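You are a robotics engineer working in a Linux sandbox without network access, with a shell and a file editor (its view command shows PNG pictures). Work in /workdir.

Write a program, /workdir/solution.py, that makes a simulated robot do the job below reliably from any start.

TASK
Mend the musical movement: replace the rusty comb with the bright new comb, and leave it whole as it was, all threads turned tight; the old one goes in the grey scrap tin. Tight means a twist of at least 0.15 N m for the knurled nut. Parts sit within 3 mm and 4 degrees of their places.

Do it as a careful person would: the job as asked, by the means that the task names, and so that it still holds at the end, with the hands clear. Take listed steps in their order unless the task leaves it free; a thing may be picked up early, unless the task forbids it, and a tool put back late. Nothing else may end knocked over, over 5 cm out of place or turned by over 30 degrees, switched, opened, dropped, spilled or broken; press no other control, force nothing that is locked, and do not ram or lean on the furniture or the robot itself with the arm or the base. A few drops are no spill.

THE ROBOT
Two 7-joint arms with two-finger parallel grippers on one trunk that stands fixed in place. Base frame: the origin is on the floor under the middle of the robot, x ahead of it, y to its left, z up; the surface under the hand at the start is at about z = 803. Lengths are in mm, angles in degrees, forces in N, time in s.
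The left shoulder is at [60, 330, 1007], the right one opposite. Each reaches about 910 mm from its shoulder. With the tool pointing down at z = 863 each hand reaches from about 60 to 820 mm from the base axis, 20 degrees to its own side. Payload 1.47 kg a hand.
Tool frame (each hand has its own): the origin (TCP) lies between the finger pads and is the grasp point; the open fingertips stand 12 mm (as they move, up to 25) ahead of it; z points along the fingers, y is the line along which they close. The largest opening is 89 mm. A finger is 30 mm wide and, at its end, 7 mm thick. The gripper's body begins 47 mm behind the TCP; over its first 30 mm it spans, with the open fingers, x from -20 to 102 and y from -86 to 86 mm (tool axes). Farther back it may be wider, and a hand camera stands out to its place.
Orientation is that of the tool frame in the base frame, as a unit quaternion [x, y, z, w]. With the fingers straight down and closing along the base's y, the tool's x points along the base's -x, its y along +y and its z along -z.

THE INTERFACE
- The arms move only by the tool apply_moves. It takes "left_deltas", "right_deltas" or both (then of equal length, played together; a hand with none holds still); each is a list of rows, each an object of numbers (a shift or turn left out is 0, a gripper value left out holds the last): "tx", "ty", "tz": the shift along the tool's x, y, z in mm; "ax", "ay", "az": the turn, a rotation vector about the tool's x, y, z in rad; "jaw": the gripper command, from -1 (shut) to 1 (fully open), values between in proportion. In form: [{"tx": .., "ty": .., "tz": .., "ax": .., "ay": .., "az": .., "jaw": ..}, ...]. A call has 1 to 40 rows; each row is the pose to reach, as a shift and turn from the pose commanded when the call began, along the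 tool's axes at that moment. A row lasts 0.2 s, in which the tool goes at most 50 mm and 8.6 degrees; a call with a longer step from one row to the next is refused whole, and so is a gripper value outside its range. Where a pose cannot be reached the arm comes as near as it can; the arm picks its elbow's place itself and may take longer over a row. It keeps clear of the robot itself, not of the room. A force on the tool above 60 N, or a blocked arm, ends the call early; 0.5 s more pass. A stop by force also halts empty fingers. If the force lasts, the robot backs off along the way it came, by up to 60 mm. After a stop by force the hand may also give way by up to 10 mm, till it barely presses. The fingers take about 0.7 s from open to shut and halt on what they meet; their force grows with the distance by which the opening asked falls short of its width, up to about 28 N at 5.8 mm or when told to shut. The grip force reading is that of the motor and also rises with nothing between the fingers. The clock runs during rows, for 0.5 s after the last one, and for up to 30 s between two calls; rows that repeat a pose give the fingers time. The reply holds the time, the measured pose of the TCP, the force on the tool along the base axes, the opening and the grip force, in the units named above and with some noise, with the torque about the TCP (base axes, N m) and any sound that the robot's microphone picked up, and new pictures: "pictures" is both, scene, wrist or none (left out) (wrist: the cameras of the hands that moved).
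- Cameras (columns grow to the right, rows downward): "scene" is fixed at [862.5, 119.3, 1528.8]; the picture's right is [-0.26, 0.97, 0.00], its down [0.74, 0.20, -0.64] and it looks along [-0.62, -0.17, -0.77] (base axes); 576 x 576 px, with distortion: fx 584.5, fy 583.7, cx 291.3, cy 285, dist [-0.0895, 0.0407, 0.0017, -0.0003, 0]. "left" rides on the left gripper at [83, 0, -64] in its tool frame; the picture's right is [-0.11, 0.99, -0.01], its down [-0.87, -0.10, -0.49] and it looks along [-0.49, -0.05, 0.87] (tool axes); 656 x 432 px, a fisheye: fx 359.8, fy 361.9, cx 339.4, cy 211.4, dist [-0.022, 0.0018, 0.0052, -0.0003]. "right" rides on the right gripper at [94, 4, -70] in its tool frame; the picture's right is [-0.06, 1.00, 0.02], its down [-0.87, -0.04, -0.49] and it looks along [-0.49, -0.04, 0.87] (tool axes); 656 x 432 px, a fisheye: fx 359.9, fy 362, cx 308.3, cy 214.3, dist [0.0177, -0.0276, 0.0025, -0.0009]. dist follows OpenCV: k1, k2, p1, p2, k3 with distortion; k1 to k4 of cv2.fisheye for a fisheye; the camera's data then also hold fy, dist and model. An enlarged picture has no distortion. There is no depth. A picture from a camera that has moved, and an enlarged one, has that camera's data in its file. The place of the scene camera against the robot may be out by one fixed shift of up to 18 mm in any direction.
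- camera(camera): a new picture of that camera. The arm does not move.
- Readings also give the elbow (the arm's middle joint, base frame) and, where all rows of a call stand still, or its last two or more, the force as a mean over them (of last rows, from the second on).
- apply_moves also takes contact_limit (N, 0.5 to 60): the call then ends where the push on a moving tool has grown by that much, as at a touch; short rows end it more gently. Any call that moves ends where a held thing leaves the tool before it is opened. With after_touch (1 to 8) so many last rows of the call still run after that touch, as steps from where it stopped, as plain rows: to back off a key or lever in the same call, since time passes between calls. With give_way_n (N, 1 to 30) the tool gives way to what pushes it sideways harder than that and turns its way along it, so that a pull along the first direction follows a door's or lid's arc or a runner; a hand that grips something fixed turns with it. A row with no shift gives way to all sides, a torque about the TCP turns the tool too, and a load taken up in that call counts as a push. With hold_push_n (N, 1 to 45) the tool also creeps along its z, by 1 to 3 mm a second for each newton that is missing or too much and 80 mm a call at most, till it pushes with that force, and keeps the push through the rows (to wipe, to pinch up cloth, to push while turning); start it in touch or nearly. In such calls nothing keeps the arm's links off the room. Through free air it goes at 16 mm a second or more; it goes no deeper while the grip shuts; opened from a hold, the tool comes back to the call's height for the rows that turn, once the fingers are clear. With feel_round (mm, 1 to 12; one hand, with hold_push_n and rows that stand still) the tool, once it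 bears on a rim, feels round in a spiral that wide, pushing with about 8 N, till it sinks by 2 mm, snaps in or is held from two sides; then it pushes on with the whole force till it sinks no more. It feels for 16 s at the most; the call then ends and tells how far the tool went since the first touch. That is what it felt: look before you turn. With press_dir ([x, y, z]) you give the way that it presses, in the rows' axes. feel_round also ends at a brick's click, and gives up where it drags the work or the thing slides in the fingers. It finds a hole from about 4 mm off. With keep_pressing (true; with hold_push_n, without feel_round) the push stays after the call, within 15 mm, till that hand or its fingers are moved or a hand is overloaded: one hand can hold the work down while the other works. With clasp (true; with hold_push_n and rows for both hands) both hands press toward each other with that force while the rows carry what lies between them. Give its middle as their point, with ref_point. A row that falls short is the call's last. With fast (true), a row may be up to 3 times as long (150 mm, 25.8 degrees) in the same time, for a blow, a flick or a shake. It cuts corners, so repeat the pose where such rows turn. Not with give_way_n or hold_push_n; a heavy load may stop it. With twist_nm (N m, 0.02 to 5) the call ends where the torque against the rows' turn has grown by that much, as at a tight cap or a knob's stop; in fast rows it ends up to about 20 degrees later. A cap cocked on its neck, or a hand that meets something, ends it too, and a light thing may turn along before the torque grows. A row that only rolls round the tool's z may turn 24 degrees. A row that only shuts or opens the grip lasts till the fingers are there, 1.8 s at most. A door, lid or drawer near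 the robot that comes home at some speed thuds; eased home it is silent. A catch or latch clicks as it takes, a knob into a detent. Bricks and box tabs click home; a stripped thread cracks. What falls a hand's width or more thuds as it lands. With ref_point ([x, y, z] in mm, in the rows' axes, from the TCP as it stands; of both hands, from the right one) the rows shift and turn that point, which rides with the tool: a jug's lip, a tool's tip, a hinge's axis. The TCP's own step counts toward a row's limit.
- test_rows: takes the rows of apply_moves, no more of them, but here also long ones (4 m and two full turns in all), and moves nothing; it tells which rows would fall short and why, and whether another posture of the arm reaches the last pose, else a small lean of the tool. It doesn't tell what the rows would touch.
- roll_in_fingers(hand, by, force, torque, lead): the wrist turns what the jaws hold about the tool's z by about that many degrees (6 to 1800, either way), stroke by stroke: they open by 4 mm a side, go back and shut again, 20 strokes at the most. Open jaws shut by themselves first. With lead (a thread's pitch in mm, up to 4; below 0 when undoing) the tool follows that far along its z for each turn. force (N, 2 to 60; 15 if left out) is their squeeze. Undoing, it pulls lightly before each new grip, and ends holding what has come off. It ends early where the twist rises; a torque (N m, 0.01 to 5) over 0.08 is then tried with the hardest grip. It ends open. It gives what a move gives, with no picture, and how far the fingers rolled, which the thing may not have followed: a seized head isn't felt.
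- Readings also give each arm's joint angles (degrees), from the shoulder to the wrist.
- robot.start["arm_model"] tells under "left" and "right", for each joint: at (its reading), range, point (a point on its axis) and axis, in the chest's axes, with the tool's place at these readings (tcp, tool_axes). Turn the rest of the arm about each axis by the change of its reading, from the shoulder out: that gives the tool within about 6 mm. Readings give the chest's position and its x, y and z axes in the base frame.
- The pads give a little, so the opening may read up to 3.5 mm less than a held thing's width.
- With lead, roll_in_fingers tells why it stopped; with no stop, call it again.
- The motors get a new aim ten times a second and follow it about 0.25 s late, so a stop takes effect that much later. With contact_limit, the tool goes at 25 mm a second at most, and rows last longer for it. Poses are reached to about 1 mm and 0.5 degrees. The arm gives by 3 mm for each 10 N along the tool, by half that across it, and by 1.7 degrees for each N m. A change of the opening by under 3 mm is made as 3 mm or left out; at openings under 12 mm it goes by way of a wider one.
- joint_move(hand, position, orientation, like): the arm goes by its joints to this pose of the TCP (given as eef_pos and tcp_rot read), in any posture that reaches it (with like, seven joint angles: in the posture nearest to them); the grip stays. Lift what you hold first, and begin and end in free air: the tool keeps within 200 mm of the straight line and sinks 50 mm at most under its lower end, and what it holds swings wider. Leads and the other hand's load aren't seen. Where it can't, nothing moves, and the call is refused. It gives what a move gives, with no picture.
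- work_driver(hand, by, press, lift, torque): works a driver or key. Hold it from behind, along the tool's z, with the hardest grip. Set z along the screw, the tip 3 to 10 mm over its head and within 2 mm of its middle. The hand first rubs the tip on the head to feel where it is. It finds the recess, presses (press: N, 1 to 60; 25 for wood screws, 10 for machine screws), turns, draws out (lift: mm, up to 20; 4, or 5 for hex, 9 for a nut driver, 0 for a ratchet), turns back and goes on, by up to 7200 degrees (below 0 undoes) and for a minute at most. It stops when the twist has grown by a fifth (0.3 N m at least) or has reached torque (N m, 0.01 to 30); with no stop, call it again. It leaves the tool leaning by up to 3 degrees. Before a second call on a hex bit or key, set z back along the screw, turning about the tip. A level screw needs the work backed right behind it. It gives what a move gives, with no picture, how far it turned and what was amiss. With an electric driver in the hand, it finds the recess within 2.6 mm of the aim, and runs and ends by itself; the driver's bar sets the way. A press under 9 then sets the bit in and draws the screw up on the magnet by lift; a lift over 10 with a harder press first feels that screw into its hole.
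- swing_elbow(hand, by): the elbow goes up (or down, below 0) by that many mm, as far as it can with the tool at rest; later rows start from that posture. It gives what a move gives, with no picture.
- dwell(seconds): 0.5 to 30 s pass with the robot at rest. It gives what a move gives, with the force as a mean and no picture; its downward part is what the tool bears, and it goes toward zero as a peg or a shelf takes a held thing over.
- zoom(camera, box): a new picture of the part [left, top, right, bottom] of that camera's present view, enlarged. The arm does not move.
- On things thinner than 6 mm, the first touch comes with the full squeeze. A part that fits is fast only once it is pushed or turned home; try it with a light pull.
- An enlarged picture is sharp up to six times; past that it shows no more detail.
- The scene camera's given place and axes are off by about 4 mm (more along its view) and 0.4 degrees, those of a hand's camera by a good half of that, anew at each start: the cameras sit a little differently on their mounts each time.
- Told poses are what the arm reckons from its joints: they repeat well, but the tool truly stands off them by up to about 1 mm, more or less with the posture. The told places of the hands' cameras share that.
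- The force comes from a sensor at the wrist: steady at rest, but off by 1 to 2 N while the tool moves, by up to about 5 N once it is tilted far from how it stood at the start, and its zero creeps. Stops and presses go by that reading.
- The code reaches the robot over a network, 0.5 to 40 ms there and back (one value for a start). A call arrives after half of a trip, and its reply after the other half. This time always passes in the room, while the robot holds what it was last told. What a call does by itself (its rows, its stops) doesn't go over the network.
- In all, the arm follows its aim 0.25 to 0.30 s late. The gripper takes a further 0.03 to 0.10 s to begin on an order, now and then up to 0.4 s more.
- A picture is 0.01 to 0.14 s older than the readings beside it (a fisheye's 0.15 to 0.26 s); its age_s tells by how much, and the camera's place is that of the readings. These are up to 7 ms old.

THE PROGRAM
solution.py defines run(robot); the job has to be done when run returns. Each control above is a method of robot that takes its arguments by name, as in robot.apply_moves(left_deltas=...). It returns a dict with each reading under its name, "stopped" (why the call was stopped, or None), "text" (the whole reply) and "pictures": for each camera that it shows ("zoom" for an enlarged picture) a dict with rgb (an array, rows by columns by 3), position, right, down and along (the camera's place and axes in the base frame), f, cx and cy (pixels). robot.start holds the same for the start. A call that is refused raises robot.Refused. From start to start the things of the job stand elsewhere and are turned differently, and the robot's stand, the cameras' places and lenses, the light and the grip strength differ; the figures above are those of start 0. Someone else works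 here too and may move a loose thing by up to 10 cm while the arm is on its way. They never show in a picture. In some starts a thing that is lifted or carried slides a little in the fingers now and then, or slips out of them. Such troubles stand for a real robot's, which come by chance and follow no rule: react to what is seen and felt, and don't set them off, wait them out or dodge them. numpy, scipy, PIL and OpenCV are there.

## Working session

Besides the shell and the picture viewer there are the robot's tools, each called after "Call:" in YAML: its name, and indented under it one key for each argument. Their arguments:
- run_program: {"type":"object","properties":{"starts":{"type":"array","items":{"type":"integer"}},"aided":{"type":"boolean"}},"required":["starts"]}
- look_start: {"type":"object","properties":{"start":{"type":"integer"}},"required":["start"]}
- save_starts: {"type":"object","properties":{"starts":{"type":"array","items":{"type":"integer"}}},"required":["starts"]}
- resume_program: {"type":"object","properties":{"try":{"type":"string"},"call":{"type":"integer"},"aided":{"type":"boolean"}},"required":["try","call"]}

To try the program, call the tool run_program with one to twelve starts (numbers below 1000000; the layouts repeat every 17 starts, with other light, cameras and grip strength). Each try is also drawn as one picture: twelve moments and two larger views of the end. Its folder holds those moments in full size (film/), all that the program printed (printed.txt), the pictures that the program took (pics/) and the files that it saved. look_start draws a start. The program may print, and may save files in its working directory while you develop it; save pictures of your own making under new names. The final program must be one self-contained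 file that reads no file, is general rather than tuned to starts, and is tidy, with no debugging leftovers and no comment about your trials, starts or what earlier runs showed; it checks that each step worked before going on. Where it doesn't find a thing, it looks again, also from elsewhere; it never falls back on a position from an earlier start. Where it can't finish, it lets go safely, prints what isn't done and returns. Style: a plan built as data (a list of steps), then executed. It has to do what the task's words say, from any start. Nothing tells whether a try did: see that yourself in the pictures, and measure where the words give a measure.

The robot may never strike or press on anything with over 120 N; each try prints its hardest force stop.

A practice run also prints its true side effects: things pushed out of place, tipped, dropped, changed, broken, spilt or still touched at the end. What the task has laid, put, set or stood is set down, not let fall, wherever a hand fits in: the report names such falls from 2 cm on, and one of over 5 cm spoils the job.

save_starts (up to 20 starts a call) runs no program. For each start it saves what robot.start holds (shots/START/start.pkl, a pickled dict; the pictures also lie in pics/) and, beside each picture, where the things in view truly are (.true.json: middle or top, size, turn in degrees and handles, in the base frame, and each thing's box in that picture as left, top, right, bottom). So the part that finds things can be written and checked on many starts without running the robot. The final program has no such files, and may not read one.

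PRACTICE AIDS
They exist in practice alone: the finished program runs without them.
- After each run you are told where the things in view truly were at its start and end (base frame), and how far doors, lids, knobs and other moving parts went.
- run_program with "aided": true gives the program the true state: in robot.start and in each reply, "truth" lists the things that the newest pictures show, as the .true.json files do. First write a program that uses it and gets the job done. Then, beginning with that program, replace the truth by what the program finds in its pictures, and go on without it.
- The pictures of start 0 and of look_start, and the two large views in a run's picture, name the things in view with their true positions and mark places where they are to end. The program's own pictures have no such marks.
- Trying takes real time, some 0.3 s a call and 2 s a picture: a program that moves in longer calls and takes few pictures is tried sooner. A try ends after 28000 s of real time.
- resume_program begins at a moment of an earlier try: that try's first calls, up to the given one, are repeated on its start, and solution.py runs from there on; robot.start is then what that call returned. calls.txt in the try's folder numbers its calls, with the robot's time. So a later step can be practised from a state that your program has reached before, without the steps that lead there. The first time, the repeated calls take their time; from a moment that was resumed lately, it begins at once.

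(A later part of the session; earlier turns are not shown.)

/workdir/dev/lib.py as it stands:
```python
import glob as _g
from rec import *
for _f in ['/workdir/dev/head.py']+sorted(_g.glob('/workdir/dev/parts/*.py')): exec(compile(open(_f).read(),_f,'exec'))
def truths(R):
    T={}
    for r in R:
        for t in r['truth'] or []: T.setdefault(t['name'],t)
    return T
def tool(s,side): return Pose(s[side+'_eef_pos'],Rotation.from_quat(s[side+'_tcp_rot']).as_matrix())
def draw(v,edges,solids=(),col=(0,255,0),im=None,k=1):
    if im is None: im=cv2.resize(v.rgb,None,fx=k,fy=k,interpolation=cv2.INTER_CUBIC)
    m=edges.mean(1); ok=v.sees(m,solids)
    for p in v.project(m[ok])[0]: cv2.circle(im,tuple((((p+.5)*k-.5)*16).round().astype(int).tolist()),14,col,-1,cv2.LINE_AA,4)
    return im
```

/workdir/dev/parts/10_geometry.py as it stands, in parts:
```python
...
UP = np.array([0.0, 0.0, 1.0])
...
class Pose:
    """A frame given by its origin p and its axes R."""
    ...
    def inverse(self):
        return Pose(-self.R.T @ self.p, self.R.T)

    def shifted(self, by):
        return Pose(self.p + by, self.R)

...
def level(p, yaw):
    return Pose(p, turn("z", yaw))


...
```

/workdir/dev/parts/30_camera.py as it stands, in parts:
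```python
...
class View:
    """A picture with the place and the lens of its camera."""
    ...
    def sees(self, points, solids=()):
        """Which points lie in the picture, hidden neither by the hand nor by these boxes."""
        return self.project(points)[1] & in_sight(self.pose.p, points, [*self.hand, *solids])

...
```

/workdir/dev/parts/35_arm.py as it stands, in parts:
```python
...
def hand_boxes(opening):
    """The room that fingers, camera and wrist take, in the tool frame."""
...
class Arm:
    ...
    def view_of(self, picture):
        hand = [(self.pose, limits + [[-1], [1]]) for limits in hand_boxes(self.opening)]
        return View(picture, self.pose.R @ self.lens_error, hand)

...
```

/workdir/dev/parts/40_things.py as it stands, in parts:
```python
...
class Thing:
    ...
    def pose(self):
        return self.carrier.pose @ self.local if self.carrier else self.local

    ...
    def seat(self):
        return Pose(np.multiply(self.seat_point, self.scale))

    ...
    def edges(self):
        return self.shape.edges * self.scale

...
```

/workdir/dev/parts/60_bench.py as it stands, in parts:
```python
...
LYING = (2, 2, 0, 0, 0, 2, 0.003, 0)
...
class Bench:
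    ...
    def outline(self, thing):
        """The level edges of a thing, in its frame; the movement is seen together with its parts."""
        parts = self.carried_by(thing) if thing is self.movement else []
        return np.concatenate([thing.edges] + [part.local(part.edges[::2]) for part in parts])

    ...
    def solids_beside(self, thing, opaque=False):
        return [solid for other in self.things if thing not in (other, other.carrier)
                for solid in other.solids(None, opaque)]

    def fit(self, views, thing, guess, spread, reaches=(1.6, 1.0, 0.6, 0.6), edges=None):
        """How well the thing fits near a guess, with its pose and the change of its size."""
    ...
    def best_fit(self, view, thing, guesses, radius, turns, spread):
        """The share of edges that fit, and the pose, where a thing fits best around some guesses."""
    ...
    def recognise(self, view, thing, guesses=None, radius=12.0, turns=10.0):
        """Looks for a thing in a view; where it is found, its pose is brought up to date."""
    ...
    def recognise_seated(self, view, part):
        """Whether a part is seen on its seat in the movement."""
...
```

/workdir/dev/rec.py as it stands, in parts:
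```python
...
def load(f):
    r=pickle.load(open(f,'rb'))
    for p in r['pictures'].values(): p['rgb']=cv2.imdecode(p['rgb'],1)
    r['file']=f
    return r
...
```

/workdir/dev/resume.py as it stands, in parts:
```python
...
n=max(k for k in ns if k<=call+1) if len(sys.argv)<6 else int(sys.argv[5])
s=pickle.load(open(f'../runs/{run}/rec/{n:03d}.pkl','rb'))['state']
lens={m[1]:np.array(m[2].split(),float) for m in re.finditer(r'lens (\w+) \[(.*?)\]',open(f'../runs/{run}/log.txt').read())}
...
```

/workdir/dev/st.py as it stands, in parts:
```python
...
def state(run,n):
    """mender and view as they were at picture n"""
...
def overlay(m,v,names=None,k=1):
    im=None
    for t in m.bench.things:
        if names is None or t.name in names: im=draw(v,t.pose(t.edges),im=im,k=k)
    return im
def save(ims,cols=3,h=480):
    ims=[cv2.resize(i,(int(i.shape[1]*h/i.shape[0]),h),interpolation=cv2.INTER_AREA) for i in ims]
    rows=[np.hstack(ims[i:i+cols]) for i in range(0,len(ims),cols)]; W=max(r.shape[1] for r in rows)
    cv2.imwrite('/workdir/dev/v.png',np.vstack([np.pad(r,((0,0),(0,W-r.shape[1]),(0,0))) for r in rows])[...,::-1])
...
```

```bash
cd /workdir/dev; cat ../runs/044_start225/pics/535_zoom.json; ls ../runs/045_start225/rec | tail -12; ls ../runs/045_start229/rec | tail -12; tail -22 ../runs/045_start229/log.txt | cut -c1-200; ls ../runs/044_start229/pics/*png | tail -14
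cat > t1.py <<'E'
from st import *
import sys
def pic(run,n):
    j=json.load(open(f'/workdir/runs/{run}/pics/{n:03d}_zoom.json')); j['rgb']=cv2.imread(f'/workdir/runs/{run}/pics/{n:03d}_zoom.png')[...,::-1].copy(); return j
def at(arm,p):
    v=View(p); 
    return v
m,arm,v=state('045_start225',470); b=m.bench
print(b.movement.pose.p,b.movement.pose.yaw, arm.pose.p, v.pose.p, arm.lens_error)
E
python3 t1.py
```

```text
{"position": [548.4, -200.0, 1082.6], "right": [-0.3757, -0.9265, 0.0194], "down": [-0.7635, 0.2976, -0.5733], "along": [0.5253, -0.2303, -0.8192], "f": 695.2, "cx": 390.0, "cy": 85.7, "age_s": 0.19}366.pkl
374.pkl
377.pkl
378.pkl
389.pkl
392.pkl
458.pkl
461.pkl
466.pkl
469.pkl
470.pkl
479.pkl
489.pkl
496.pkl
497.pkl
499.pkl
500.pkl
502.pkl
504.pkl
506.pkl
508.pkl
510.pkl
511.pkl
517.pkl
482   see cover True 0.74 0.75 0.56 0.42 0.29 0.23 (673.3 39.5 893.2 y-156.7 t0.6) hue -1.52 inhand (-70.4 0.5 53.7 y85.4 t62.6) ERR 0.4 -0.8 3.2 y0 T0
483   see movement True 0.00 0.00 0.65 (677.8 28.2 807.1 y-157.1 t0.0) hue -1.05  ERR 13.8 2.6 0.1 y-0 T0
485   see cover True 0.72 0.63 0.76 0.56 0.47 0.26 (678.2 26.8 889.2 y-156.7 t0.4) hue -1.70 inhand (-71.8 0.4 55.4 y85.4 t62.0) ERR 1.2 -0.1 0.2 y0 T0
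486   see movement True 0.00 0.30 0.00 0.57 (683.4 15.0 807.1 y-156.8 t0.0) hue -1.02  ERR 27.9 5.0 0.1 y0 T0
488   see cover True 0.76 0.75 0.61 0.51 0.39 0.31 (684.1 14.6 891.1 y-156.3 t0.4) hue -1.57 inhand (-72.0 0.6 55.2 y85.2 t62.4) ERR 0.4 0.0 0.1 y1 T0
489   see movement False 0.00 0.33 0.35 0.47 (683.4 15.0 807.1 y-156.8 t0.0) hue nan  ERR 27.9 5.2 0.1 y0 T0
493   lower cover 49.7 (683.4 15.0 829.3 y-156.8 t0.0) 
496   see cover True 0.76 0.76 0.64 0.49 0.40 0.33 (683.4 16.4 892.7 y-156.1 t1.0) hue -1.60 inhand (-72.4 0.9 54.6 y85.0 t63.0) ERR 0.5 -0.7 0.7 y1 T1
497   see movement True 0.00 0.40 0.36 0.51 (688.2 3.7 807.1 y-156.5 t0.0) hue -1.01  ERR 40.0 7.3 0.1 y0 T0
499   see cover True 0.75 0.70 0.63 0.49 0.35 0.30 (688.7 4.1 892.3 y-156.4 t0.2) hue -1.59 inhand (-72.3 0.4 54.3 y85.2 t62.9) ERR 0.8 -0.6 0.3 y1 T0
500   see movement False 0.00 0.00 0.29 0.33 (688.2 3.7 807.1 y-156.5 t0.0) hue nan  ERR 39.9 7.6 0.1 y0 T0
502   see movement False 0.00 0.36 0.26 0.27 0.28 (688.2 3.7 807.1 y-156.5 t0.0) hue nan  ERR 39.9 7.8 0.1 y0 T0
504   see movement False 0.29 0.31 0.28 0.27 0.36 (688.2 3.7 807.1 y-156.5 t0.0) hue -1.12  ERR 39.9 7.9 0.1 y0 T0
506   see movement False 0.00 0.29 0.44 0.30 0.35 (688.2 3.7 807.1 y-156.5 t0.0) hue nan  ERR 39.9 7.9 0.1 y0 T0
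508   see movement True 0.44 0.84 (673.2 40.1 807.1 y-157.0 t0.0) hue -1.03  ERR 1.1 1.0 0.1 y-0 T0
510   see cover True 0.71 0.74 0.61 0.47 0.41 0.25 (673.2 40.2 893.8 y-156.7 t0.1) hue -1.63 inhand (-70.5 0.4 53.3 y85.2 t62.9) ERR 0.9 -0.0 2.8 y0 T0
511   see movement False 0.00 0.00 0.00 (673.2 40.1 807.1 y-157.0 t0.0) hue nan  ERR 1.1 1.0 0.1 y-0 T0
514   lower cover 2.3 (673.1 40.6 829.3 y-157.0 t0.0) 
517   see movement True 0.76 0.50 (672.5 40.3 807.1 y-157.0 t0.0) hue nan  ERR 0.8 0.4 0.1 y-0 T0
517   see cover True 0.74 (672.5 40.7 829.3 y-156.8 t0.0) hue -1.38 local (-0.1 -0.4 -0.0 y0.2 t0.0) ERR 0.2 -0.6 0.3 y0 T0
517 STEP take the hands away t 981.3 real 1128 cpu 100
519 END t 988.6 real 1132 cpu 100
../runs/044_start229/pics/427_zoom.png
../runs/044_start229/pics/428_zoom.png
../runs/044_start229/pics/436_zoom.png
../runs/044_start229/pics/439_zoom.png
../runs/044_start229/pics/500_zoom.png
../runs/044_start229/pics/503_zoom.png
../runs/044_start229/pics/509_zoom.png
../runs/044_start229/pics/512_zoom.png
../runs/044_start229/pics/513_zoom.png
../runs/044_start229/pics/515_zoom.png
../runs/044_start229/pics/517_zoom.png
../runs/044_start229/pics/519_zoom.png
../runs/044_start229/pics/520_zoom.png
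../runs/044_start229/pics/528_zoom.png
[ 584.91 -211.43  794.81] 152.45841867229893 [ 580.4 -218.2  973.7] [ 595.39 -206.36 1085.17] [-1.42  0.48  1.05]
```

```bash
cd /workdir/dev; cat > t2.py <<'E'
from st import *
import glob,re,os
for f in sorted(glob.glob('../runs/0[34]*/log.txt')+glob.glob('../runs/029*/log.txt')):
    run=f.split('/')[2]; L=open(f).read().split('\n'); on=False
    for i,l in enumerate(L):
        if 'STEP put the cover back' in l: on=True
        if on and 'see movement' in l:
            n=int(l.split()[0])
            if not os.path.exists(f'../runs/{run}/rec/{n:03d}.pkl'): continue
            try: m,arm,v=state(run,n)
            except Exception as e: continue
            b=m.bench; mv=b.movement
            E=mv.pose(b.outline(mv)).mean(1); vis=v.sees(E,b.solids_beside(mv,True)).mean()
            print(run,n,'held' if arm.held else 'free','tilt %2.0f vis %.2f'%(arm.pose.tilt,vis),re.sub(r'\(.*\) hue \S+','',l.split('movement')[1]))
E
python3 t2.py
```

```text
029_start192 485 held tilt 30 vis 0.55  True 0.84 0.43 0.84   ERR 1.7 1.2 1.8 y1 T0
029_start192 494 free tilt 30 vis 0.72  True 0.73 0.73   ERR 1.2 0.7 1.8 y1 T0
029_start193 500 held tilt 30 vis 0.57  True 0.78 0.76   ERR 1.1 1.3 0.1 y0 T0
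029_start193 512 free tilt 29 vis 0.73  True 0.79 0.79   ERR 1.1 0.9 0.1 y1 T0
029_start200 461 held tilt  0 vis 1.00  True 0.85 0.85   ERR -0.7 -0.5 0.6 y1 T0
029_start200 473 free tilt  0 vis 0.94  True 0.79 0.79   ERR -0.5 -0.7 0.6 y1 T0
030_start186 573 held tilt 30 vis 0.58  True 0.81 0.81   ERR 0.7 0.1 -0.3 y0 T0
030_start186 580 free tilt 30 vis 0.71  True 0.74 0.74   ERR 0.5 -0.3 -0.3 y0 T0
030_start194 567 held tilt 15 vis 0.72  True 0.82 0.82   ERR 0.2 0.1 0.0 y0 T0
030_start194 573 free tilt 14 vis 0.88  True 0.75 0.75   ERR 0.1 0.1 0.0 y0 T0
030_start195 568 held tilt 62 vis 0.14  False 0.00 0.00   ERR -0.4 0.3 0.5 y-1 T0
030_start195 570 held tilt 62 vis 0.09  False 0.00 0.32 0.37 0.34   ERR -0.4 0.3 0.5 y-1 T0
030_start195 572 held tilt 62 vis 0.92  True 0.77 0.54   ERR -0.6 0.3 0.5 y-1 T0
030_start195 575 held tilt 62 vis 0.17  False 0.00 0.00   ERR -0.5 0.4 0.5 y-1 T0
030_start195 577 held tilt 62 vis 0.10  False 0.00 0.28 0.35 0.36 0.37   ERR -0.5 0.4 0.5 y-1 T0
030_start195 579 held tilt 62 vis 0.90  True 0.78 0.46 0.57 0.48 0.56   ERR -0.6 0.2 0.5 y-1 T0
030_start195 582 held tilt 62 vis 0.16  False 0.00 0.00   ERR -0.6 0.2 0.5 y-1 T0
030_start195 584 held tilt 62 vis 0.10  False 0.00 0.33 0.33 0.32 0.33   ERR -0.6 0.2 0.5 y-1 T0
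030_start195 586 held tilt 62 vis 0.90  True 0.78 0.56 0.58 0.48 0.57   ERR -0.5 0.3 0.5 y-1 T0
030_start195 589 held tilt 62 vis 0.17  False 0.00 0.00   ERR -0.5 0.3 0.5 y-1 T0
030_start195 591 held tilt 62 vis 0.11  False 0.00 0.31 0.28 0.32 0.32   ERR -0.5 0.3 0.5 y-1 T0
030_start195 593 held tilt 62 vis 0.90  True 0.80 0.45 0.56 0.44 0.58   ERR -0.5 0.3 0.5 y-1 T0
030_start195 596 held tilt 62 vis 0.15  False 0.00 0.00   ERR -0.5 0.3 0.5 y-1 T0
030_start195 598 held tilt 62 vis 0.11  False 0.00 0.30 0.32 0.32 0.34   ERR -0.5 0.3 0.5 y-1 T0
030_start195 600 held tilt 62 vis 0.90  True 0.80 0.46 0.61 0.46 0.59   ERR -0.7 0.5 0.5 y-1 T0
030_start195 604 held tilt 62 vis 0.15  False 0.00 0.00   ERR -0.7 0.5 0.5 y-1 T0
030_start195 606 held tilt 62 vis 0.10  False 0.00 0.31 0.28 0.33 0.32   ERR -0.7 0.5 0.5 y-1 T0
030_start195 608 held tilt 62 vis 0.90  True 0.80 0.45 0.47 0.57   ERR -0.6 0.4 0.5 y-1 T0
030_start195 611 held tilt 62 vis 0.16  False 0.00 0.00   ERR -0.6 0.4 0.5 y-1 T0
030_start195 613 held tilt 62 vis 0.11  False 0.00 0.29 0.32 0.30 0.33   ERR -0.6 0.4 0.5 y-1 T0
030_start195 615 held tilt 62 vis 0.90  True 0.80 0.42 0.44 0.44 0.57   ERR -0.6 0.3 0.5 y-1 T0
030_start195 618 held tilt 62 vis 0.15  False 0.00 0.00   ERR -0.6 0.3 0.5 y-1 T0
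030_start195 620 held tilt 62 vis 0.11  False 0.00 0.33 0.34 0.32 0.31   ERR -0.6 0.3 0.5 y-1 T0
030_start195 622 held tilt 62 vis 0.90  True 0.80 0.42 0.45 0.46 0.56   ERR -0.5 0.4 0.5 y-1 T0
030_start195 625 held tilt 62 vis 0.15  False 0.00 0.00   ERR -0.5 0.4 0.5 y-1 T0
030_start195 627 held tilt 62 vis 0.10  False 0.00 0.30 0.32 0.35 0.38   ERR -0.5 0.4 0.5 y-1 T0
030_start195 629 held tilt 62 vis 0.90  True 0.79 0.44 0.55 0.45 0.57   ERR -0.5 0.4 0.5 y-1 T0
030_start195 632 held tilt 62 vis 0.16  False 0.00 0.00   ERR -0.5 0.4 0.5 y-1 T0
030_start195 634 held tilt 62 vis 0.11  False 0.00 0.32 0.33 0.34 0.33   ERR -0.5 0.4 0.5 y-1 T0
030_start195 636 held tilt 62 vis 0.90  True 0.80 0.44 0.45 0.47 0.58   ERR -0.7 0.4 0.5 y-1 T0
030_start195 640 held tilt 62 vis 0.16  False 0.00 0.00   ERR -0.7 0.4 0.5 y-1 T0
030_start195 642 held tilt 62 vis 0.10  False 0.00 0.28 0.34 0.37 0.37   ERR -0.7 0.4 0.5 y-1 T0
030_start195 644 held tilt 62 vis 0.90  True 0.80 0.49 0.56 0.46 0.57   ERR -0.6 0.3 0.5 y-1 T0
030_start195 647 held tilt 62 vis 0.16  False 0.00 0.00   ERR -0.6 0.2 0.5 y-1 T0
030_start195 649 held tilt 62 vis 0.11  False 0.00 0.34 0.31 0.35 0.31   ERR -0.6 0.2 0.5 y-1 T0
030_start195 651 held tilt 62 vis 0.90  True 0.80 0.46 0.46 0.48 0.58   ERR -0.6 0.4 0.5 y-1 T0
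030_start195 654 held tilt 62 vis 0.16  False 0.00 0.00   ERR -0.6 0.4 0.5 y-1 T0
030_start195 656 held tilt 62 vis 0.10  False 0.00 0.28 0.31 0.33 0.32   ERR -0.6 0.4 0.5 y-1 T0
030_start195 658 held tilt 62 vis 0.90  True 0.80 0.42 0.41 0.46 0.58   ERR -0.5 0.3 0.5 y-1 T0
030_start195 661 held tilt 62 vis 0.16  False 0.00 0.00   ERR -0.5 0.3 0.5 y-1 T0
030_start195 663 held tilt 62 vis 0.11  False 0.00 0.30 0.30 0.28 0.31   ERR -0.5 0.3 0.5 y-1 T0
030_start195 665 held tilt 62 vis 0.90  True 0.79 0.58 0.47 0.47 0.56   ERR -0.4 0.5 0.5 y-1 T0
030_start195 668 held tilt 62 vis 0.16  False 0.00 0.00   ERR -0.4 0.5 0.5 y-1 T0
030_start195 670 held tilt 62 vis 0.11  False 0.00 0.32 0.33 0.31 0.33   ERR -0.4 0.5 0.5 y-1 T0
030_start195 672 held tilt 62 vis 0.90  True 0.80 0.56 0.59 0.49 0.57   ERR -0.4 0.3 0.5 y-1 T0
030_start195 676 held tilt 62 vis 0.17  False 0.00 0.00   ERR -0.4 0.2 0.5 y-1 T0
030_start195 678 held tilt 62 vis 0.12  False 0.00 0.32 0.33 0.31 0.29   ERR -0.4 0.2 0.5 y-1 T0
030_start195 680 held tilt 62 vis 0.90  True 0.81 0.44 0.46 0.58   ERR -0.9 0.3 0.5 y-1 T0
030_start195 683 held tilt 62 vis 0.16  False 0.00 0.00   ERR -0.9 0.3 0.5 y-1 T0
030_start195 685 held tilt 62 vis 0.12  False 0.00 0.32 0.29 0.32 0.33   ERR -0.9 0.3 0.5 y-1 T0
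030_start195 687 held tilt 62 vis 0.90  True 0.79 0.45 0.47 0.45 0.54   ERR -0.6 0.5 0.5 y-1 T0
030_start195 690 held tilt 62 vis 0.16  False 0.00 0.00   ERR -0.6 0.5 0.5 y-1 T0
030_start195 692 held tilt 62 vis 0.12  False 0.00 0.28 0.32 0.32 0.34   ERR -0.6 0.5 0.5 y-1 T0
030_start195 694 held tilt 62 vis 0.90  True 0.81 0.44 0.47 0.43 0.58   ERR -0.6 0.6 0.5 y-1 T0
030_start195 697 held tilt 62 vis 0.17  False 0.00 0.00   ERR -0.6 0.6 0.5 y-1 T0
030_start195 699 held tilt 62 vis 0.11  False 0.00 0.31 0.33 0.33 0.30   ERR -0.6 0.6 0.5 y-1 T0
030_start195 701 held tilt 62 vis 0.90  True 0.80 0.45 0.45 0.45 0.58   ERR -1.0 0.5 0.5 y-1 T0
030_start195 704 held tilt 61 vis 0.17  False 0.00 0.00 0.00   ERR -0.9 0.5 0.5 y-1 T0
030_start195 706 held tilt 61 vis 0.11  False 0.00 0.31 0.27 0.33 0.34   ERR -0.9 0.5 0.5 y-1 T0
030_start195 708 held tilt 61 vis 0.90  True 0.81 0.47 0.46 0.47 0.56   ERR -0.6 0.4 0.5 y-1 T0
030_start195 712 held tilt 61 vis 0.16  False 0.00 0.00 0.00   ERR -0.6 0.4 0.5 y-1 T0
030_start195 714 held tilt 61 vis 0.12  False 0.00 0.35 0.27 0.36 0.35   ERR -0.6 0.4 0.5 y-1 T0
030_start195 716 held tilt 61 vis 0.90  True 0.81 0.44 0.44 0.44 0.56   ERR -0.6 0.3 0.5 y-1 T0
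030_start195 719 held tilt 61 vis 0.17  False 0.00 0.00 0.00   ERR -0.6 0.3 0.5 y-1 T0
030_start195 721 held tilt 61 vis 0.12  False 0.00 0.27 0.34 0.36 0.35   ERR -0.6 0.3 0.5 y-1 T0
030_start195 723 held tilt 61 vis 0.90  True 0.81 0.45 0.45 0.44 0.56   ERR -0.6 0.5 0.5 y-1 T0
030_start195 726 held tilt 61 vis 0.17  False 0.00 0.00   ERR -0.6 0.5 0.5 y-1 T0
030_start195 728 held tilt 61 vis 0.12  False 0.00 0.35 0.28 0.35 0.35   ERR -0.6 0.5 0.5 y-1 T0
030_start195 730 held tilt 61 vis 0.90  True 0.80 0.46 0.47 0.45 0.57   ERR -0.5 0.2 0.5 y-1 T0
030_start195 733 held tilt 62 vis 0.17  False 0.00 0.00   ERR -0.5 0.2 0.5 y-1 T0
030_start195 735 held tilt 62 vis 0.11  False 0.00 0.32 0.28 0.32 0.33   ERR -0.5 0.2 0.5 y-1 T0
030_start195 737 held tilt 62 vis 0.90  True 0.81 0.42 0.44 0.46 0.57   ERR -0.5 0.4 0.5 y-1 T0
030_start195 740 held tilt 62 vis 0.17  False 0.00 0.00   ERR -0.5 0.4 0.5 y-1 T0
030_start195 742 held tilt 62 vis 0.11  False 0.00 0.28 0.31 0.27 0.29   ERR -0.5 0.4 0.5 y-1 T0
030_start195 744 held tilt 62 vis 0.90  True 0.80 0.58   ERR -0.7 0.9 0.5 y-1 T0
030_start196 561 held tilt 30 vis 0.54  True 0.80 0.80   ERR -0.3 -1.1 0.4 y-0 T0
030_start196 568 free tilt 30 vis 0.67  True 0.76 0.77   ERR -0.6 -1.2 0.4 y-0 T0
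030_start197 565 held tilt 15 vis 0.86  True 0.82 0.82   ERR -1.2 -0.3 0.0 y0 T0
030_start197 571 free tilt 15 vis 0.83  True 0.74 0.54 0.74   ERR -1.2 -0.2 0.0 y1 T0
030_start199 887 held tilt 29 vis 0.55  True 0.88 0.88   ERR -0.2 1.1 0.2 y-0 T0
030_start199 895 free tilt 29 vis 0.71  True 0.80 0.80   ERR -0.2 0.9 0.2 y-0 T0
030_start201 585 held tilt 15 vis 0.94  True 0.81 0.81   ERR 0.5 -0.2 0.9 y0 T0
030_start201 597 free tilt 15 vis 0.93  True 0.75 0.75   ERR 0.4 -0.2 0.9 y0 T0
030_start202 668 held tilt 15 vis 0.75  True 0.81 0.64 0.81   ERR 2.0 -0.5 1.4 y-1 T0
030_start202 676 free tilt 15 vis 0.77  True 0.72 0.72   ERR 1.8 -0.5 1.4 y-1 T0
030_start203 535 held tilt 42 vis 0.60  True 0.88 0.88   ERR -1.3 -0.9 0.0 y0 T0
030_start203 541 free tilt 42 vis 0.72  True 0.79 0.79   ERR -1.3 -0.6 0.0 y0 T0
030_start204 509 held tilt 15 vis 0.73  True 0.86 0.86   ERR 0.4 -0.1 0.4 y-0 T0
030_start204 516 free tilt 15 vis 0.81  True 0.77 0.77   ERR 0.1 -0.1 0.4 y-0 T0
030_start205 699 held tilt  0 vis 0.98  True 0.78 0.78   ERR 0.2 0.1 -1.1 y-1 T0
030_start205 707 free tilt  0 vis 0.93  True 0.69 0.69   ERR -0.0 0.0 -1.1 y-1 T0
034_start209 528 held tilt 30 vis 0.57  True 0.82 0.82   ERR 1.0 -0.7 0.4 y-1 T0
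034_start209 534 free tilt 29 vis 0.73  True 0.72 0.72   ERR 1.0 -0.7 0.4 y-1 T0
034_start219 525 held tilt 15 vis 0.76  True 0.81 0.57 0.81   ERR 0.5 -0.7 0.1 y-0 T0
034_start219 531 free tilt 15 vis 0.76  True 0.73 0.73   ERR 0.6 -0.9 0.1 y-0 T0
039_start217 879 held tilt  0 vis 1.00  True 0.87 0.86   ERR 0.6 -0.8 0.8 y-1 T0
039_start217 885 free tilt  1 vis 0.92  True 0.77 0.77   ERR 0.6 -0.7 0.8 y-1 T0
040_start208 633 held tilt 15 vis 0.97  True 0.72 0.72   ERR -0.6 0.4 -0.4 y-0 T0
040_start208 640 free tilt 15 vis 0.93  True 0.66 0.66   ERR -0.2 0.3 -0.4 y-0 T0
040_start210 949 held tilt 30 vis 0.59  True 0.81 0.81   ERR -1.0 0.7 -0.8 y-0 T0
040_start210 955 free tilt 30 vis 0.74  True 0.74 0.74   ERR -1.0 0.5 -0.8 y-0 T0
042_start207 723 held tilt 15 vis 0.76  True 0.79 0.79   ERR -0.9 0.4 0.2 y-0 T0
042_start207 735 free tilt 15 vis 0.77  True 0.70 0.51 0.71   ERR -0.8 0.7 0.2 y-0 T0
042_start209 713 held tilt 30 vis 0.57  True 0.83 0.83   ERR 0.7 -0.8 0.3 y0 T0
042_start209 722 free tilt 29 vis 0.73  True 0.77 0.77   ERR 0.5 -0.8 0.3 y0 T0
042_start214 773 held tilt 15 vis 0.88  True 0.77 0.77   ERR -0.2 1.4 -0.8 y-0 T0
042_start214 785 free tilt 15 vis 0.83  True 0.74 0.74   ERR -0.3 1.2 -0.8 y-0 T0
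042_start215 847 held tilt 15 vis 0.72  True 0.82 0.82   ERR 0.2 0.0 0.0 y0 T0
042_start215 855 free tilt 15 vis 0.86  True 0.74 0.74   ERR 0.2 -0.1 0.0 y0 T0
042_start216 628 held tilt 30 vis 0.51  True 0.89 0.89   ERR 0.3 0.3 0.3 y0 T0
042_start216 640 free tilt 29 vis 0.72  True 0.82 0.82   ERR 0.0 0.1 0.3 y0 T0
045_start225 470 held tilt 43 vis 0.62  True 0.89 0.89   ERR 0.3 0.3 -0.2 y-0 T0
045_start225 479 free tilt 42 vis 0.71  True 0.80 0.80   ERR 0.4 0.4 -0.2 y-0 T0
045_start229 469 held tilt 62 vis 0.20  True 0.00 0.00 0.00 0.67   ERR 13.8 2.6 0.1 y-0 T0
045_start229 472 held tilt 63 vis 0.21  False 0.00 0.00 0.00   ERR 13.7 2.8 0.1 y-0 T0
045_start229 474 held tilt 63 vis 0.11  False 0.00 0.31 0.28 0.38 0.26   ERR 13.7 2.7 0.1 y-0 T0
045_start229 476 held tilt 62 vis 0.73  False 0.47 0.27 0.28 0.30 0.27   ERR 13.7 2.7 0.1 y-0 T0
045_start229 478 held tilt 63 vis 0.00  False 0.00 0.27 0.31 0.35 0.35   ERR 13.7 2.7 0.1 y-0 T0
045_start229 480 held tilt 63 vis 0.93  True 0.57 0.83   ERR 0.9 1.0 0.1 y0 T0
045_start229 483 held tilt 62 vis 0.21  True 0.00 0.00 0.65   ERR 13.8 2.6 0.1 y-0 T0
045_start229 486 held tilt 62 vis 0.22  True 0.00 0.30 0.00 0.57   ERR 27.9 5.0 0.1 y0 T0
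045_start229 489 held tilt 62 vis 0.25  False 0.00 0.33 0.35 0.47   ERR 27.9 5.2 0.1 y0 T0
045_start229 497 held tilt 62 vis 0.26  True 0.00 0.40 0.36 0.51   ERR 40.0 7.3 0.1 y0 T0
045_start229 500 held tilt 63 vis 0.20  False 0.00 0.00 0.29 0.33   ERR 39.9 7.6 0.1 y0 T0
045_start229 502 held tilt 63 vis 0.11  False 0.00 0.36 0.26 0.27 0.28   ERR 39.9 7.8 0.1 y0 T0
045_start229 504 held tilt 63 vis 0.72  False 0.29 0.31 0.28 0.27 0.36   ERR 39.9 7.9 0.1 y0 T0
045_start229 506 held tilt 63 vis 0.00  False 0.00 0.29 0.44 0.30 0.35   ERR 39.9 7.9 0.1 y0 T0
045_start229 508 held tilt 63 vis 0.92  True 0.44 0.84   ERR 1.1 1.0 0.1 y-0 T0
045_start229 511 held tilt 63 vis 0.20  False 0.00 0.00 0.00   ERR 1.1 1.0 0.1 y-0 T0
045_start229 517 free tilt 63 vis 0.48  True 0.76 0.50   ERR 0.8 0.4 0.1 y-0 T0
```

```bash
cd /workdir/dev; cat > t3.py <<'E'
from st import *
def pic(run,n):
    j=json.load(open(f'/workdir/runs/{run}/pics/{n:03d}_zoom.json')); j['rgb']=cv2.imread(f'/workdir/runs/{run}/pics/{n:03d}_zoom.png')[...,::-1].copy(); return j
m,arm,v=state('045_start229',517); b=m.bench; mv=b.movement; cv=b.parts['cover']
lens=arm.pose.inverse()@View(v.picture).pose
p=pic('044_start229',528); arm.pose=View(p).pose@lens.inverse(); w=arm.view_of(p)
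print(b.best_fit(w,mv,[mv.pose],12,10,LYING)[0], b.recognise(w,mv), mv.pose.p, mv.pose.yaw)
for dy in (-3,0,3):
  for yaw in (-2,0,2):
    s,pose,_=b.fit([w],mv,mv.pose@level([0,dy,0],yaw),LYING); print(dy,yaw,round(s,2),pose.p,round(pose.yaw,1))
print(b.recognise_seated(w,cv), cv.local.p-cv.seat.p, cv.local.yaw)
for z in (0,3.6):
    s,pose,_=b.fit([w],cv,cv.pose.shifted(UP*z),LYING); o=(mv.pose@cv.seat).inverse()@pose; print(z,s,o.p,o.yaw)
    s,pose,_=b.fit([w],cv,cv.pose.shifted(UP*z),(2,2,3,1.5,1.5,2,0,0)); o=(mv.pose@cv.seat).inverse()@pose; print(z,s,o.p,o.yaw,o.tilt)
save([overlay(m,w,['movement','cover'])],1,900)
E
python3 t3.py
cat > t4.py <<'E'
from st import *
import glob,re,os
vs=[]
for f in sorted(glob.glob('../runs/04[25]*/log.txt')):
    run=f.split('/')[2]; L=open(f).read().split('\n')
    for l in L:
        if 'see movement' in l:
            n=int(l.split()[0])
            if not os.path.exists(f'../runs/{run}/rec/{n:03d}.pkl'): continue
            try: m,arm,v=state(run,n)
            except Exception as e: continue
            b=m.bench; mv=b.movement
            if arm.pose.tilt>55: continue
            E=mv.pose(mv.edges).mean(1); vs.append((round(v.sees(E).mean(),2),run,n))
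print(sorted(vs)[:15],len(vs))
for n in (469,483,486,497,511,517):
    m,arm,v=state('045_start229',n); mv=m.bench.movement; print(n, v.sees(mv.pose(mv.edges).mean(1)).mean())
E
python3 t4.py
```

```text
0.668377817037133 True [672.47  41.25 807.12] -156.77916248140272
-3 -2 0.49 [671.94  42.36 807.12] -157.3
-3 0 0.46 [671.36  43.83 807.12] -157.3
-3 2 0.35 [671.29  44.72 807.12] -155.4
0 -2 0.67 [672.43  41.3  807.12] -156.9
0 0 0.67 [672.45  41.27 807.12] -156.8
0 2 0.67 [672.47  41.26 807.12] -156.8
3 -2 0.4 [673.64  38.53 807.12] -157.1
3 0 0.41 [673.6   38.6  807.12] -157.0
3 2 0.4 [673.62  39.5  807.12] -155.2
True [-1.27 -0.81 -0.  ] -1.415052925963237
0 0.6493972989597058 [-1.28 -0.8   0.  ] -1.7815270949078024
0 0.8044444587012248 [-0.09 -1.    3.1 ] -2.2747891048587117 0.3103096429213649
3.6 0.6951846250325748 [-0.18 -0.77  3.6 ] -1.779386350242438
3.6 0.7234243537565258 [-0.73 -0.46  3.29] -1.8496009926322559 0.4287040264974757
[(np.float64(0.0), '042_start207', 509), (np.float64(0.0), '042_start214', 176), (np.float64(0.0), '042_start214', 245), (np.float64(0.0), '042_start215', 494), (np.float64(0.0), '042_start215', 534), (np.float64(0.0), '042_start215', 621), (np.float64(0.0), '042_start216', 353), (np.float64(0.02), '042_start207', 478), (np.float64(0.03), '042_start215', 457), (np.float64(0.04), '042_start209', 372), (np.float64(0.05), '042_start216', 194), (np.float64(0.09), '042_start215', 310), (np.float64(0.09), '042_start216', 163), (np.float64(0.11), '042_start207', 286), (np.float64(0.18), '042_start207', 441)] 230
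469 0.3565217391304348
483 0.3652173913043478
486 0.3739130434782609
497 0.4217391304347826
511 0.3565217391304348
517 0.4782608695652174
```

View /workdir/dev/v.png

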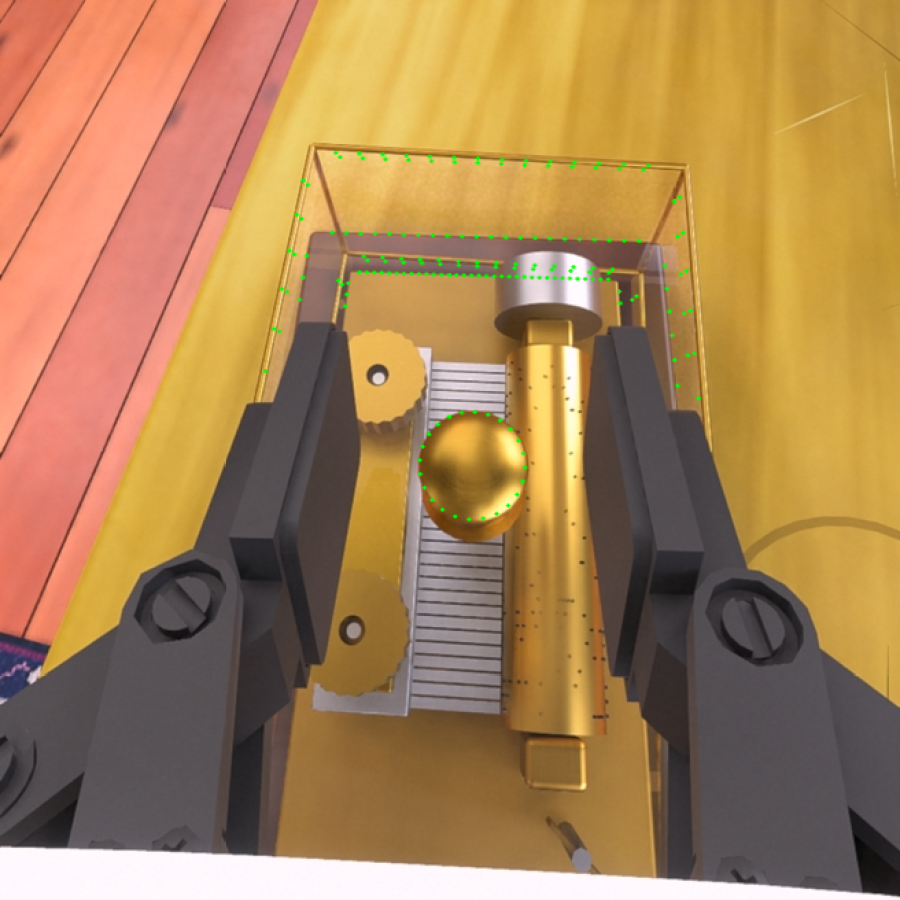

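```bash
cd /workdir/dev; cat > t2.py <<'E'
from st import *
import glob,re,os
def would_see(arm,pose,points):
    hand=[(Pose(),l) for l in hand_boxes(arm.opening)]
    return arm.lens.sees(pose.inverse()(points),hand).mean()
for f in sorted(glob.glob('../runs/0[34]*/log.txt')+glob.glob('../runs/029*/log.txt')):
    run=f.split('/')[2]; L=open(f).read().split('\n'); on=False; k=0; out=run
    for i,l in enumerate(L):
        if 'STEP put the cover back' in l: on=True
        if on and 'see movement' in l:
            n=int(l.split()[0])
            if not os.path.exists(f'../runs/{run}/rec/{n:03d}.pkl'): continue
            m,arm,v=state(run,n)
            b=m.bench; mv=b.movement; cv=b.parts['cover']
            if arm.held:
                k+=1
                if k==1: out+=' tilt %2.0f vis %.2f %.2f'%(arm.pose.tilt,would_see(arm,arm.pose,mv.pose(mv.edges[:,0])),v.sees(mv.pose(mv.edges[:,0])).mean())
                continue
            b.recognise(v,mv); seat=mv.pose@cv.seat
            fits=[b.fit([v],cv,seat.shifted(UP*z),(2,2,3,1,1,2,0,0)) for z in (0,2,4)]
            s,pose,_=max(fits,key=first); o=seat.inverse()@pose
            out+=' | '+' '.join('%.2f'%f[0] for f in fits)+f' {o.p} y{o.yaw:.1f} t{o.tilt:.1f}'
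    if k: print(out)
E
python3 t2.py
cat >> t3.py <<'E'
seat=mv.pose@cv.seat
for z in (0,2,4):
    s,pose,_=b.fit([w],cv,seat.shifted(UP*z),(2,2,3,1,1,2,0,0)); o=seat.inverse()@pose; print('N',z,s,o.p,o.yaw,o.tilt)
E
python3 t3.py | grep ^N
```

```text
029_start192 tilt 30 vis 0.81 0.78 | 0.71 0.73 0.75 [-0.61  1.1   2.66] y0.0 t0.5
029_start193 tilt 30 vis 0.71 0.66 | 0.74 0.79 0.79 [-0.36  0.37  2.22] y0.1 t0.9
029_start200 tilt  0 vis 0.98 1.00 | 0.79 0.79 0.79 [0.12 0.38 1.41] y0.1 t0.2
030_start186 tilt 30 vis 0.72 0.63 | 0.72 0.71 0.67 [-0.13 -0.49  0.55] y0.1 t0.7
030_start194 tilt 15 vis 0.85 0.81 | 0.68 0.73 0.72 [-0.88  0.83  1.82] y-0.5 t1.1
030_start195 tilt 62 vis 0.22 0.22
030_start196 tilt 30 vis 0.67 0.60 | 0.76 0.79 0.76 [0.08 0.06 2.19] y-0.0 t0.6
030_start197 tilt 15 vis 0.87 0.86 | 0.76 0.74 0.70 [0.02 1.37 0.03] y0.2 t0.6
030_start199 tilt 29 vis 0.80 0.75 | 0.70 0.73 0.75 [-0.71  0.21  3.18] y0.5 t0.1
030_start201 tilt 15 vis 0.96 0.92 | 0.71 0.71 0.65 [-0.23 -0.16  0.46] y0.2 t0.5
030_start202 tilt 15 vis 0.84 0.80 | 0.67 0.73 0.69 [ 0.34 -0.69  1.75] y0.5 t0.8
030_start203 tilt 42 vis 0.80 0.74 | 0.82 0.83 0.81 [-0.7   1.02  1.68] y0.4 t0.5
030_start204 tilt 15 vis 0.90 0.87 | 0.74 0.76 0.73 [-0.46  0.78  1.99] y0.2 t0.4
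030_start205 tilt  0 vis 0.99 0.98 | 0.69 0.64 0.65 [0.76 1.   0.36] y0.3 t0.9
034_start209 tilt 30 vis 0.81 0.80 | 0.75 0.74 0.74 [0.82 1.   0.02] y-0.0 t1.7
034_start219 tilt 15 vis 0.85 0.80 | 0.72 0.71 0.68 [-0.22 -0.08  1.33] y0.7 t0.8
039_start217 tilt  0 vis 1.00 1.00 | 0.72 0.81 0.76 [0.17 1.   1.87] y-0.3 t0.3
040_start208 tilt 15 vis 0.96 0.95 | 0.69 0.72 0.73 [0.47 0.44 1.56] y0.5 t0.6
040_start210 tilt 30 vis 0.75 0.69 | 0.75 0.80 0.80 [-0.45  0.41  2.8 ] y-0.4 t0.3
042_start207 tilt 15 vis 0.84 0.80 | 0.70 0.71 0.79 [0.57 0.55 2.53] y0.3 t0.2
042_start209 tilt 30 vis 0.81 0.79 | 0.71 0.73 0.74 [0.83 0.17 2.85] y-0.2 t0.4
042_start214 tilt 15 vis 0.88 0.87 | 0.73 0.76 0.75 [ 0.56 -0.4   2.02] y-0.3 t0.1
042_start215 tilt 15 vis 0.89 0.84 | 0.68 0.73 0.73 [-0.46  0.72  1.87] y0.5 t0.8
042_start216 tilt 30 vis 0.82 0.80 | 0.70 0.78 0.71 [-0.44  1.37  1.63] y-0.1 t1.1
045_start225 tilt 43 vis 0.81 0.75 | 0.77 0.77 0.80 [0.89 0.05 2.34] y0.4 t0.2
045_start229 tilt 62 vis 0.40 0.34 | 0.77 0.77 0.78 [-0.58 -0.08  1.97] y0.6 t0.3
N 0 0.6772171901212906 [-0.42 -0.88  2.39] -1.8023932210801046 0.08157649415071123
N 2 0.7262504373919673 [ 0.12 -0.64  3.79] -1.7022122985053971 0.2732944707745316
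N 4 0.7236409190442793 [ 0.23 -0.63  4.07] -1.7082720000745266 0.30926911271970003
```

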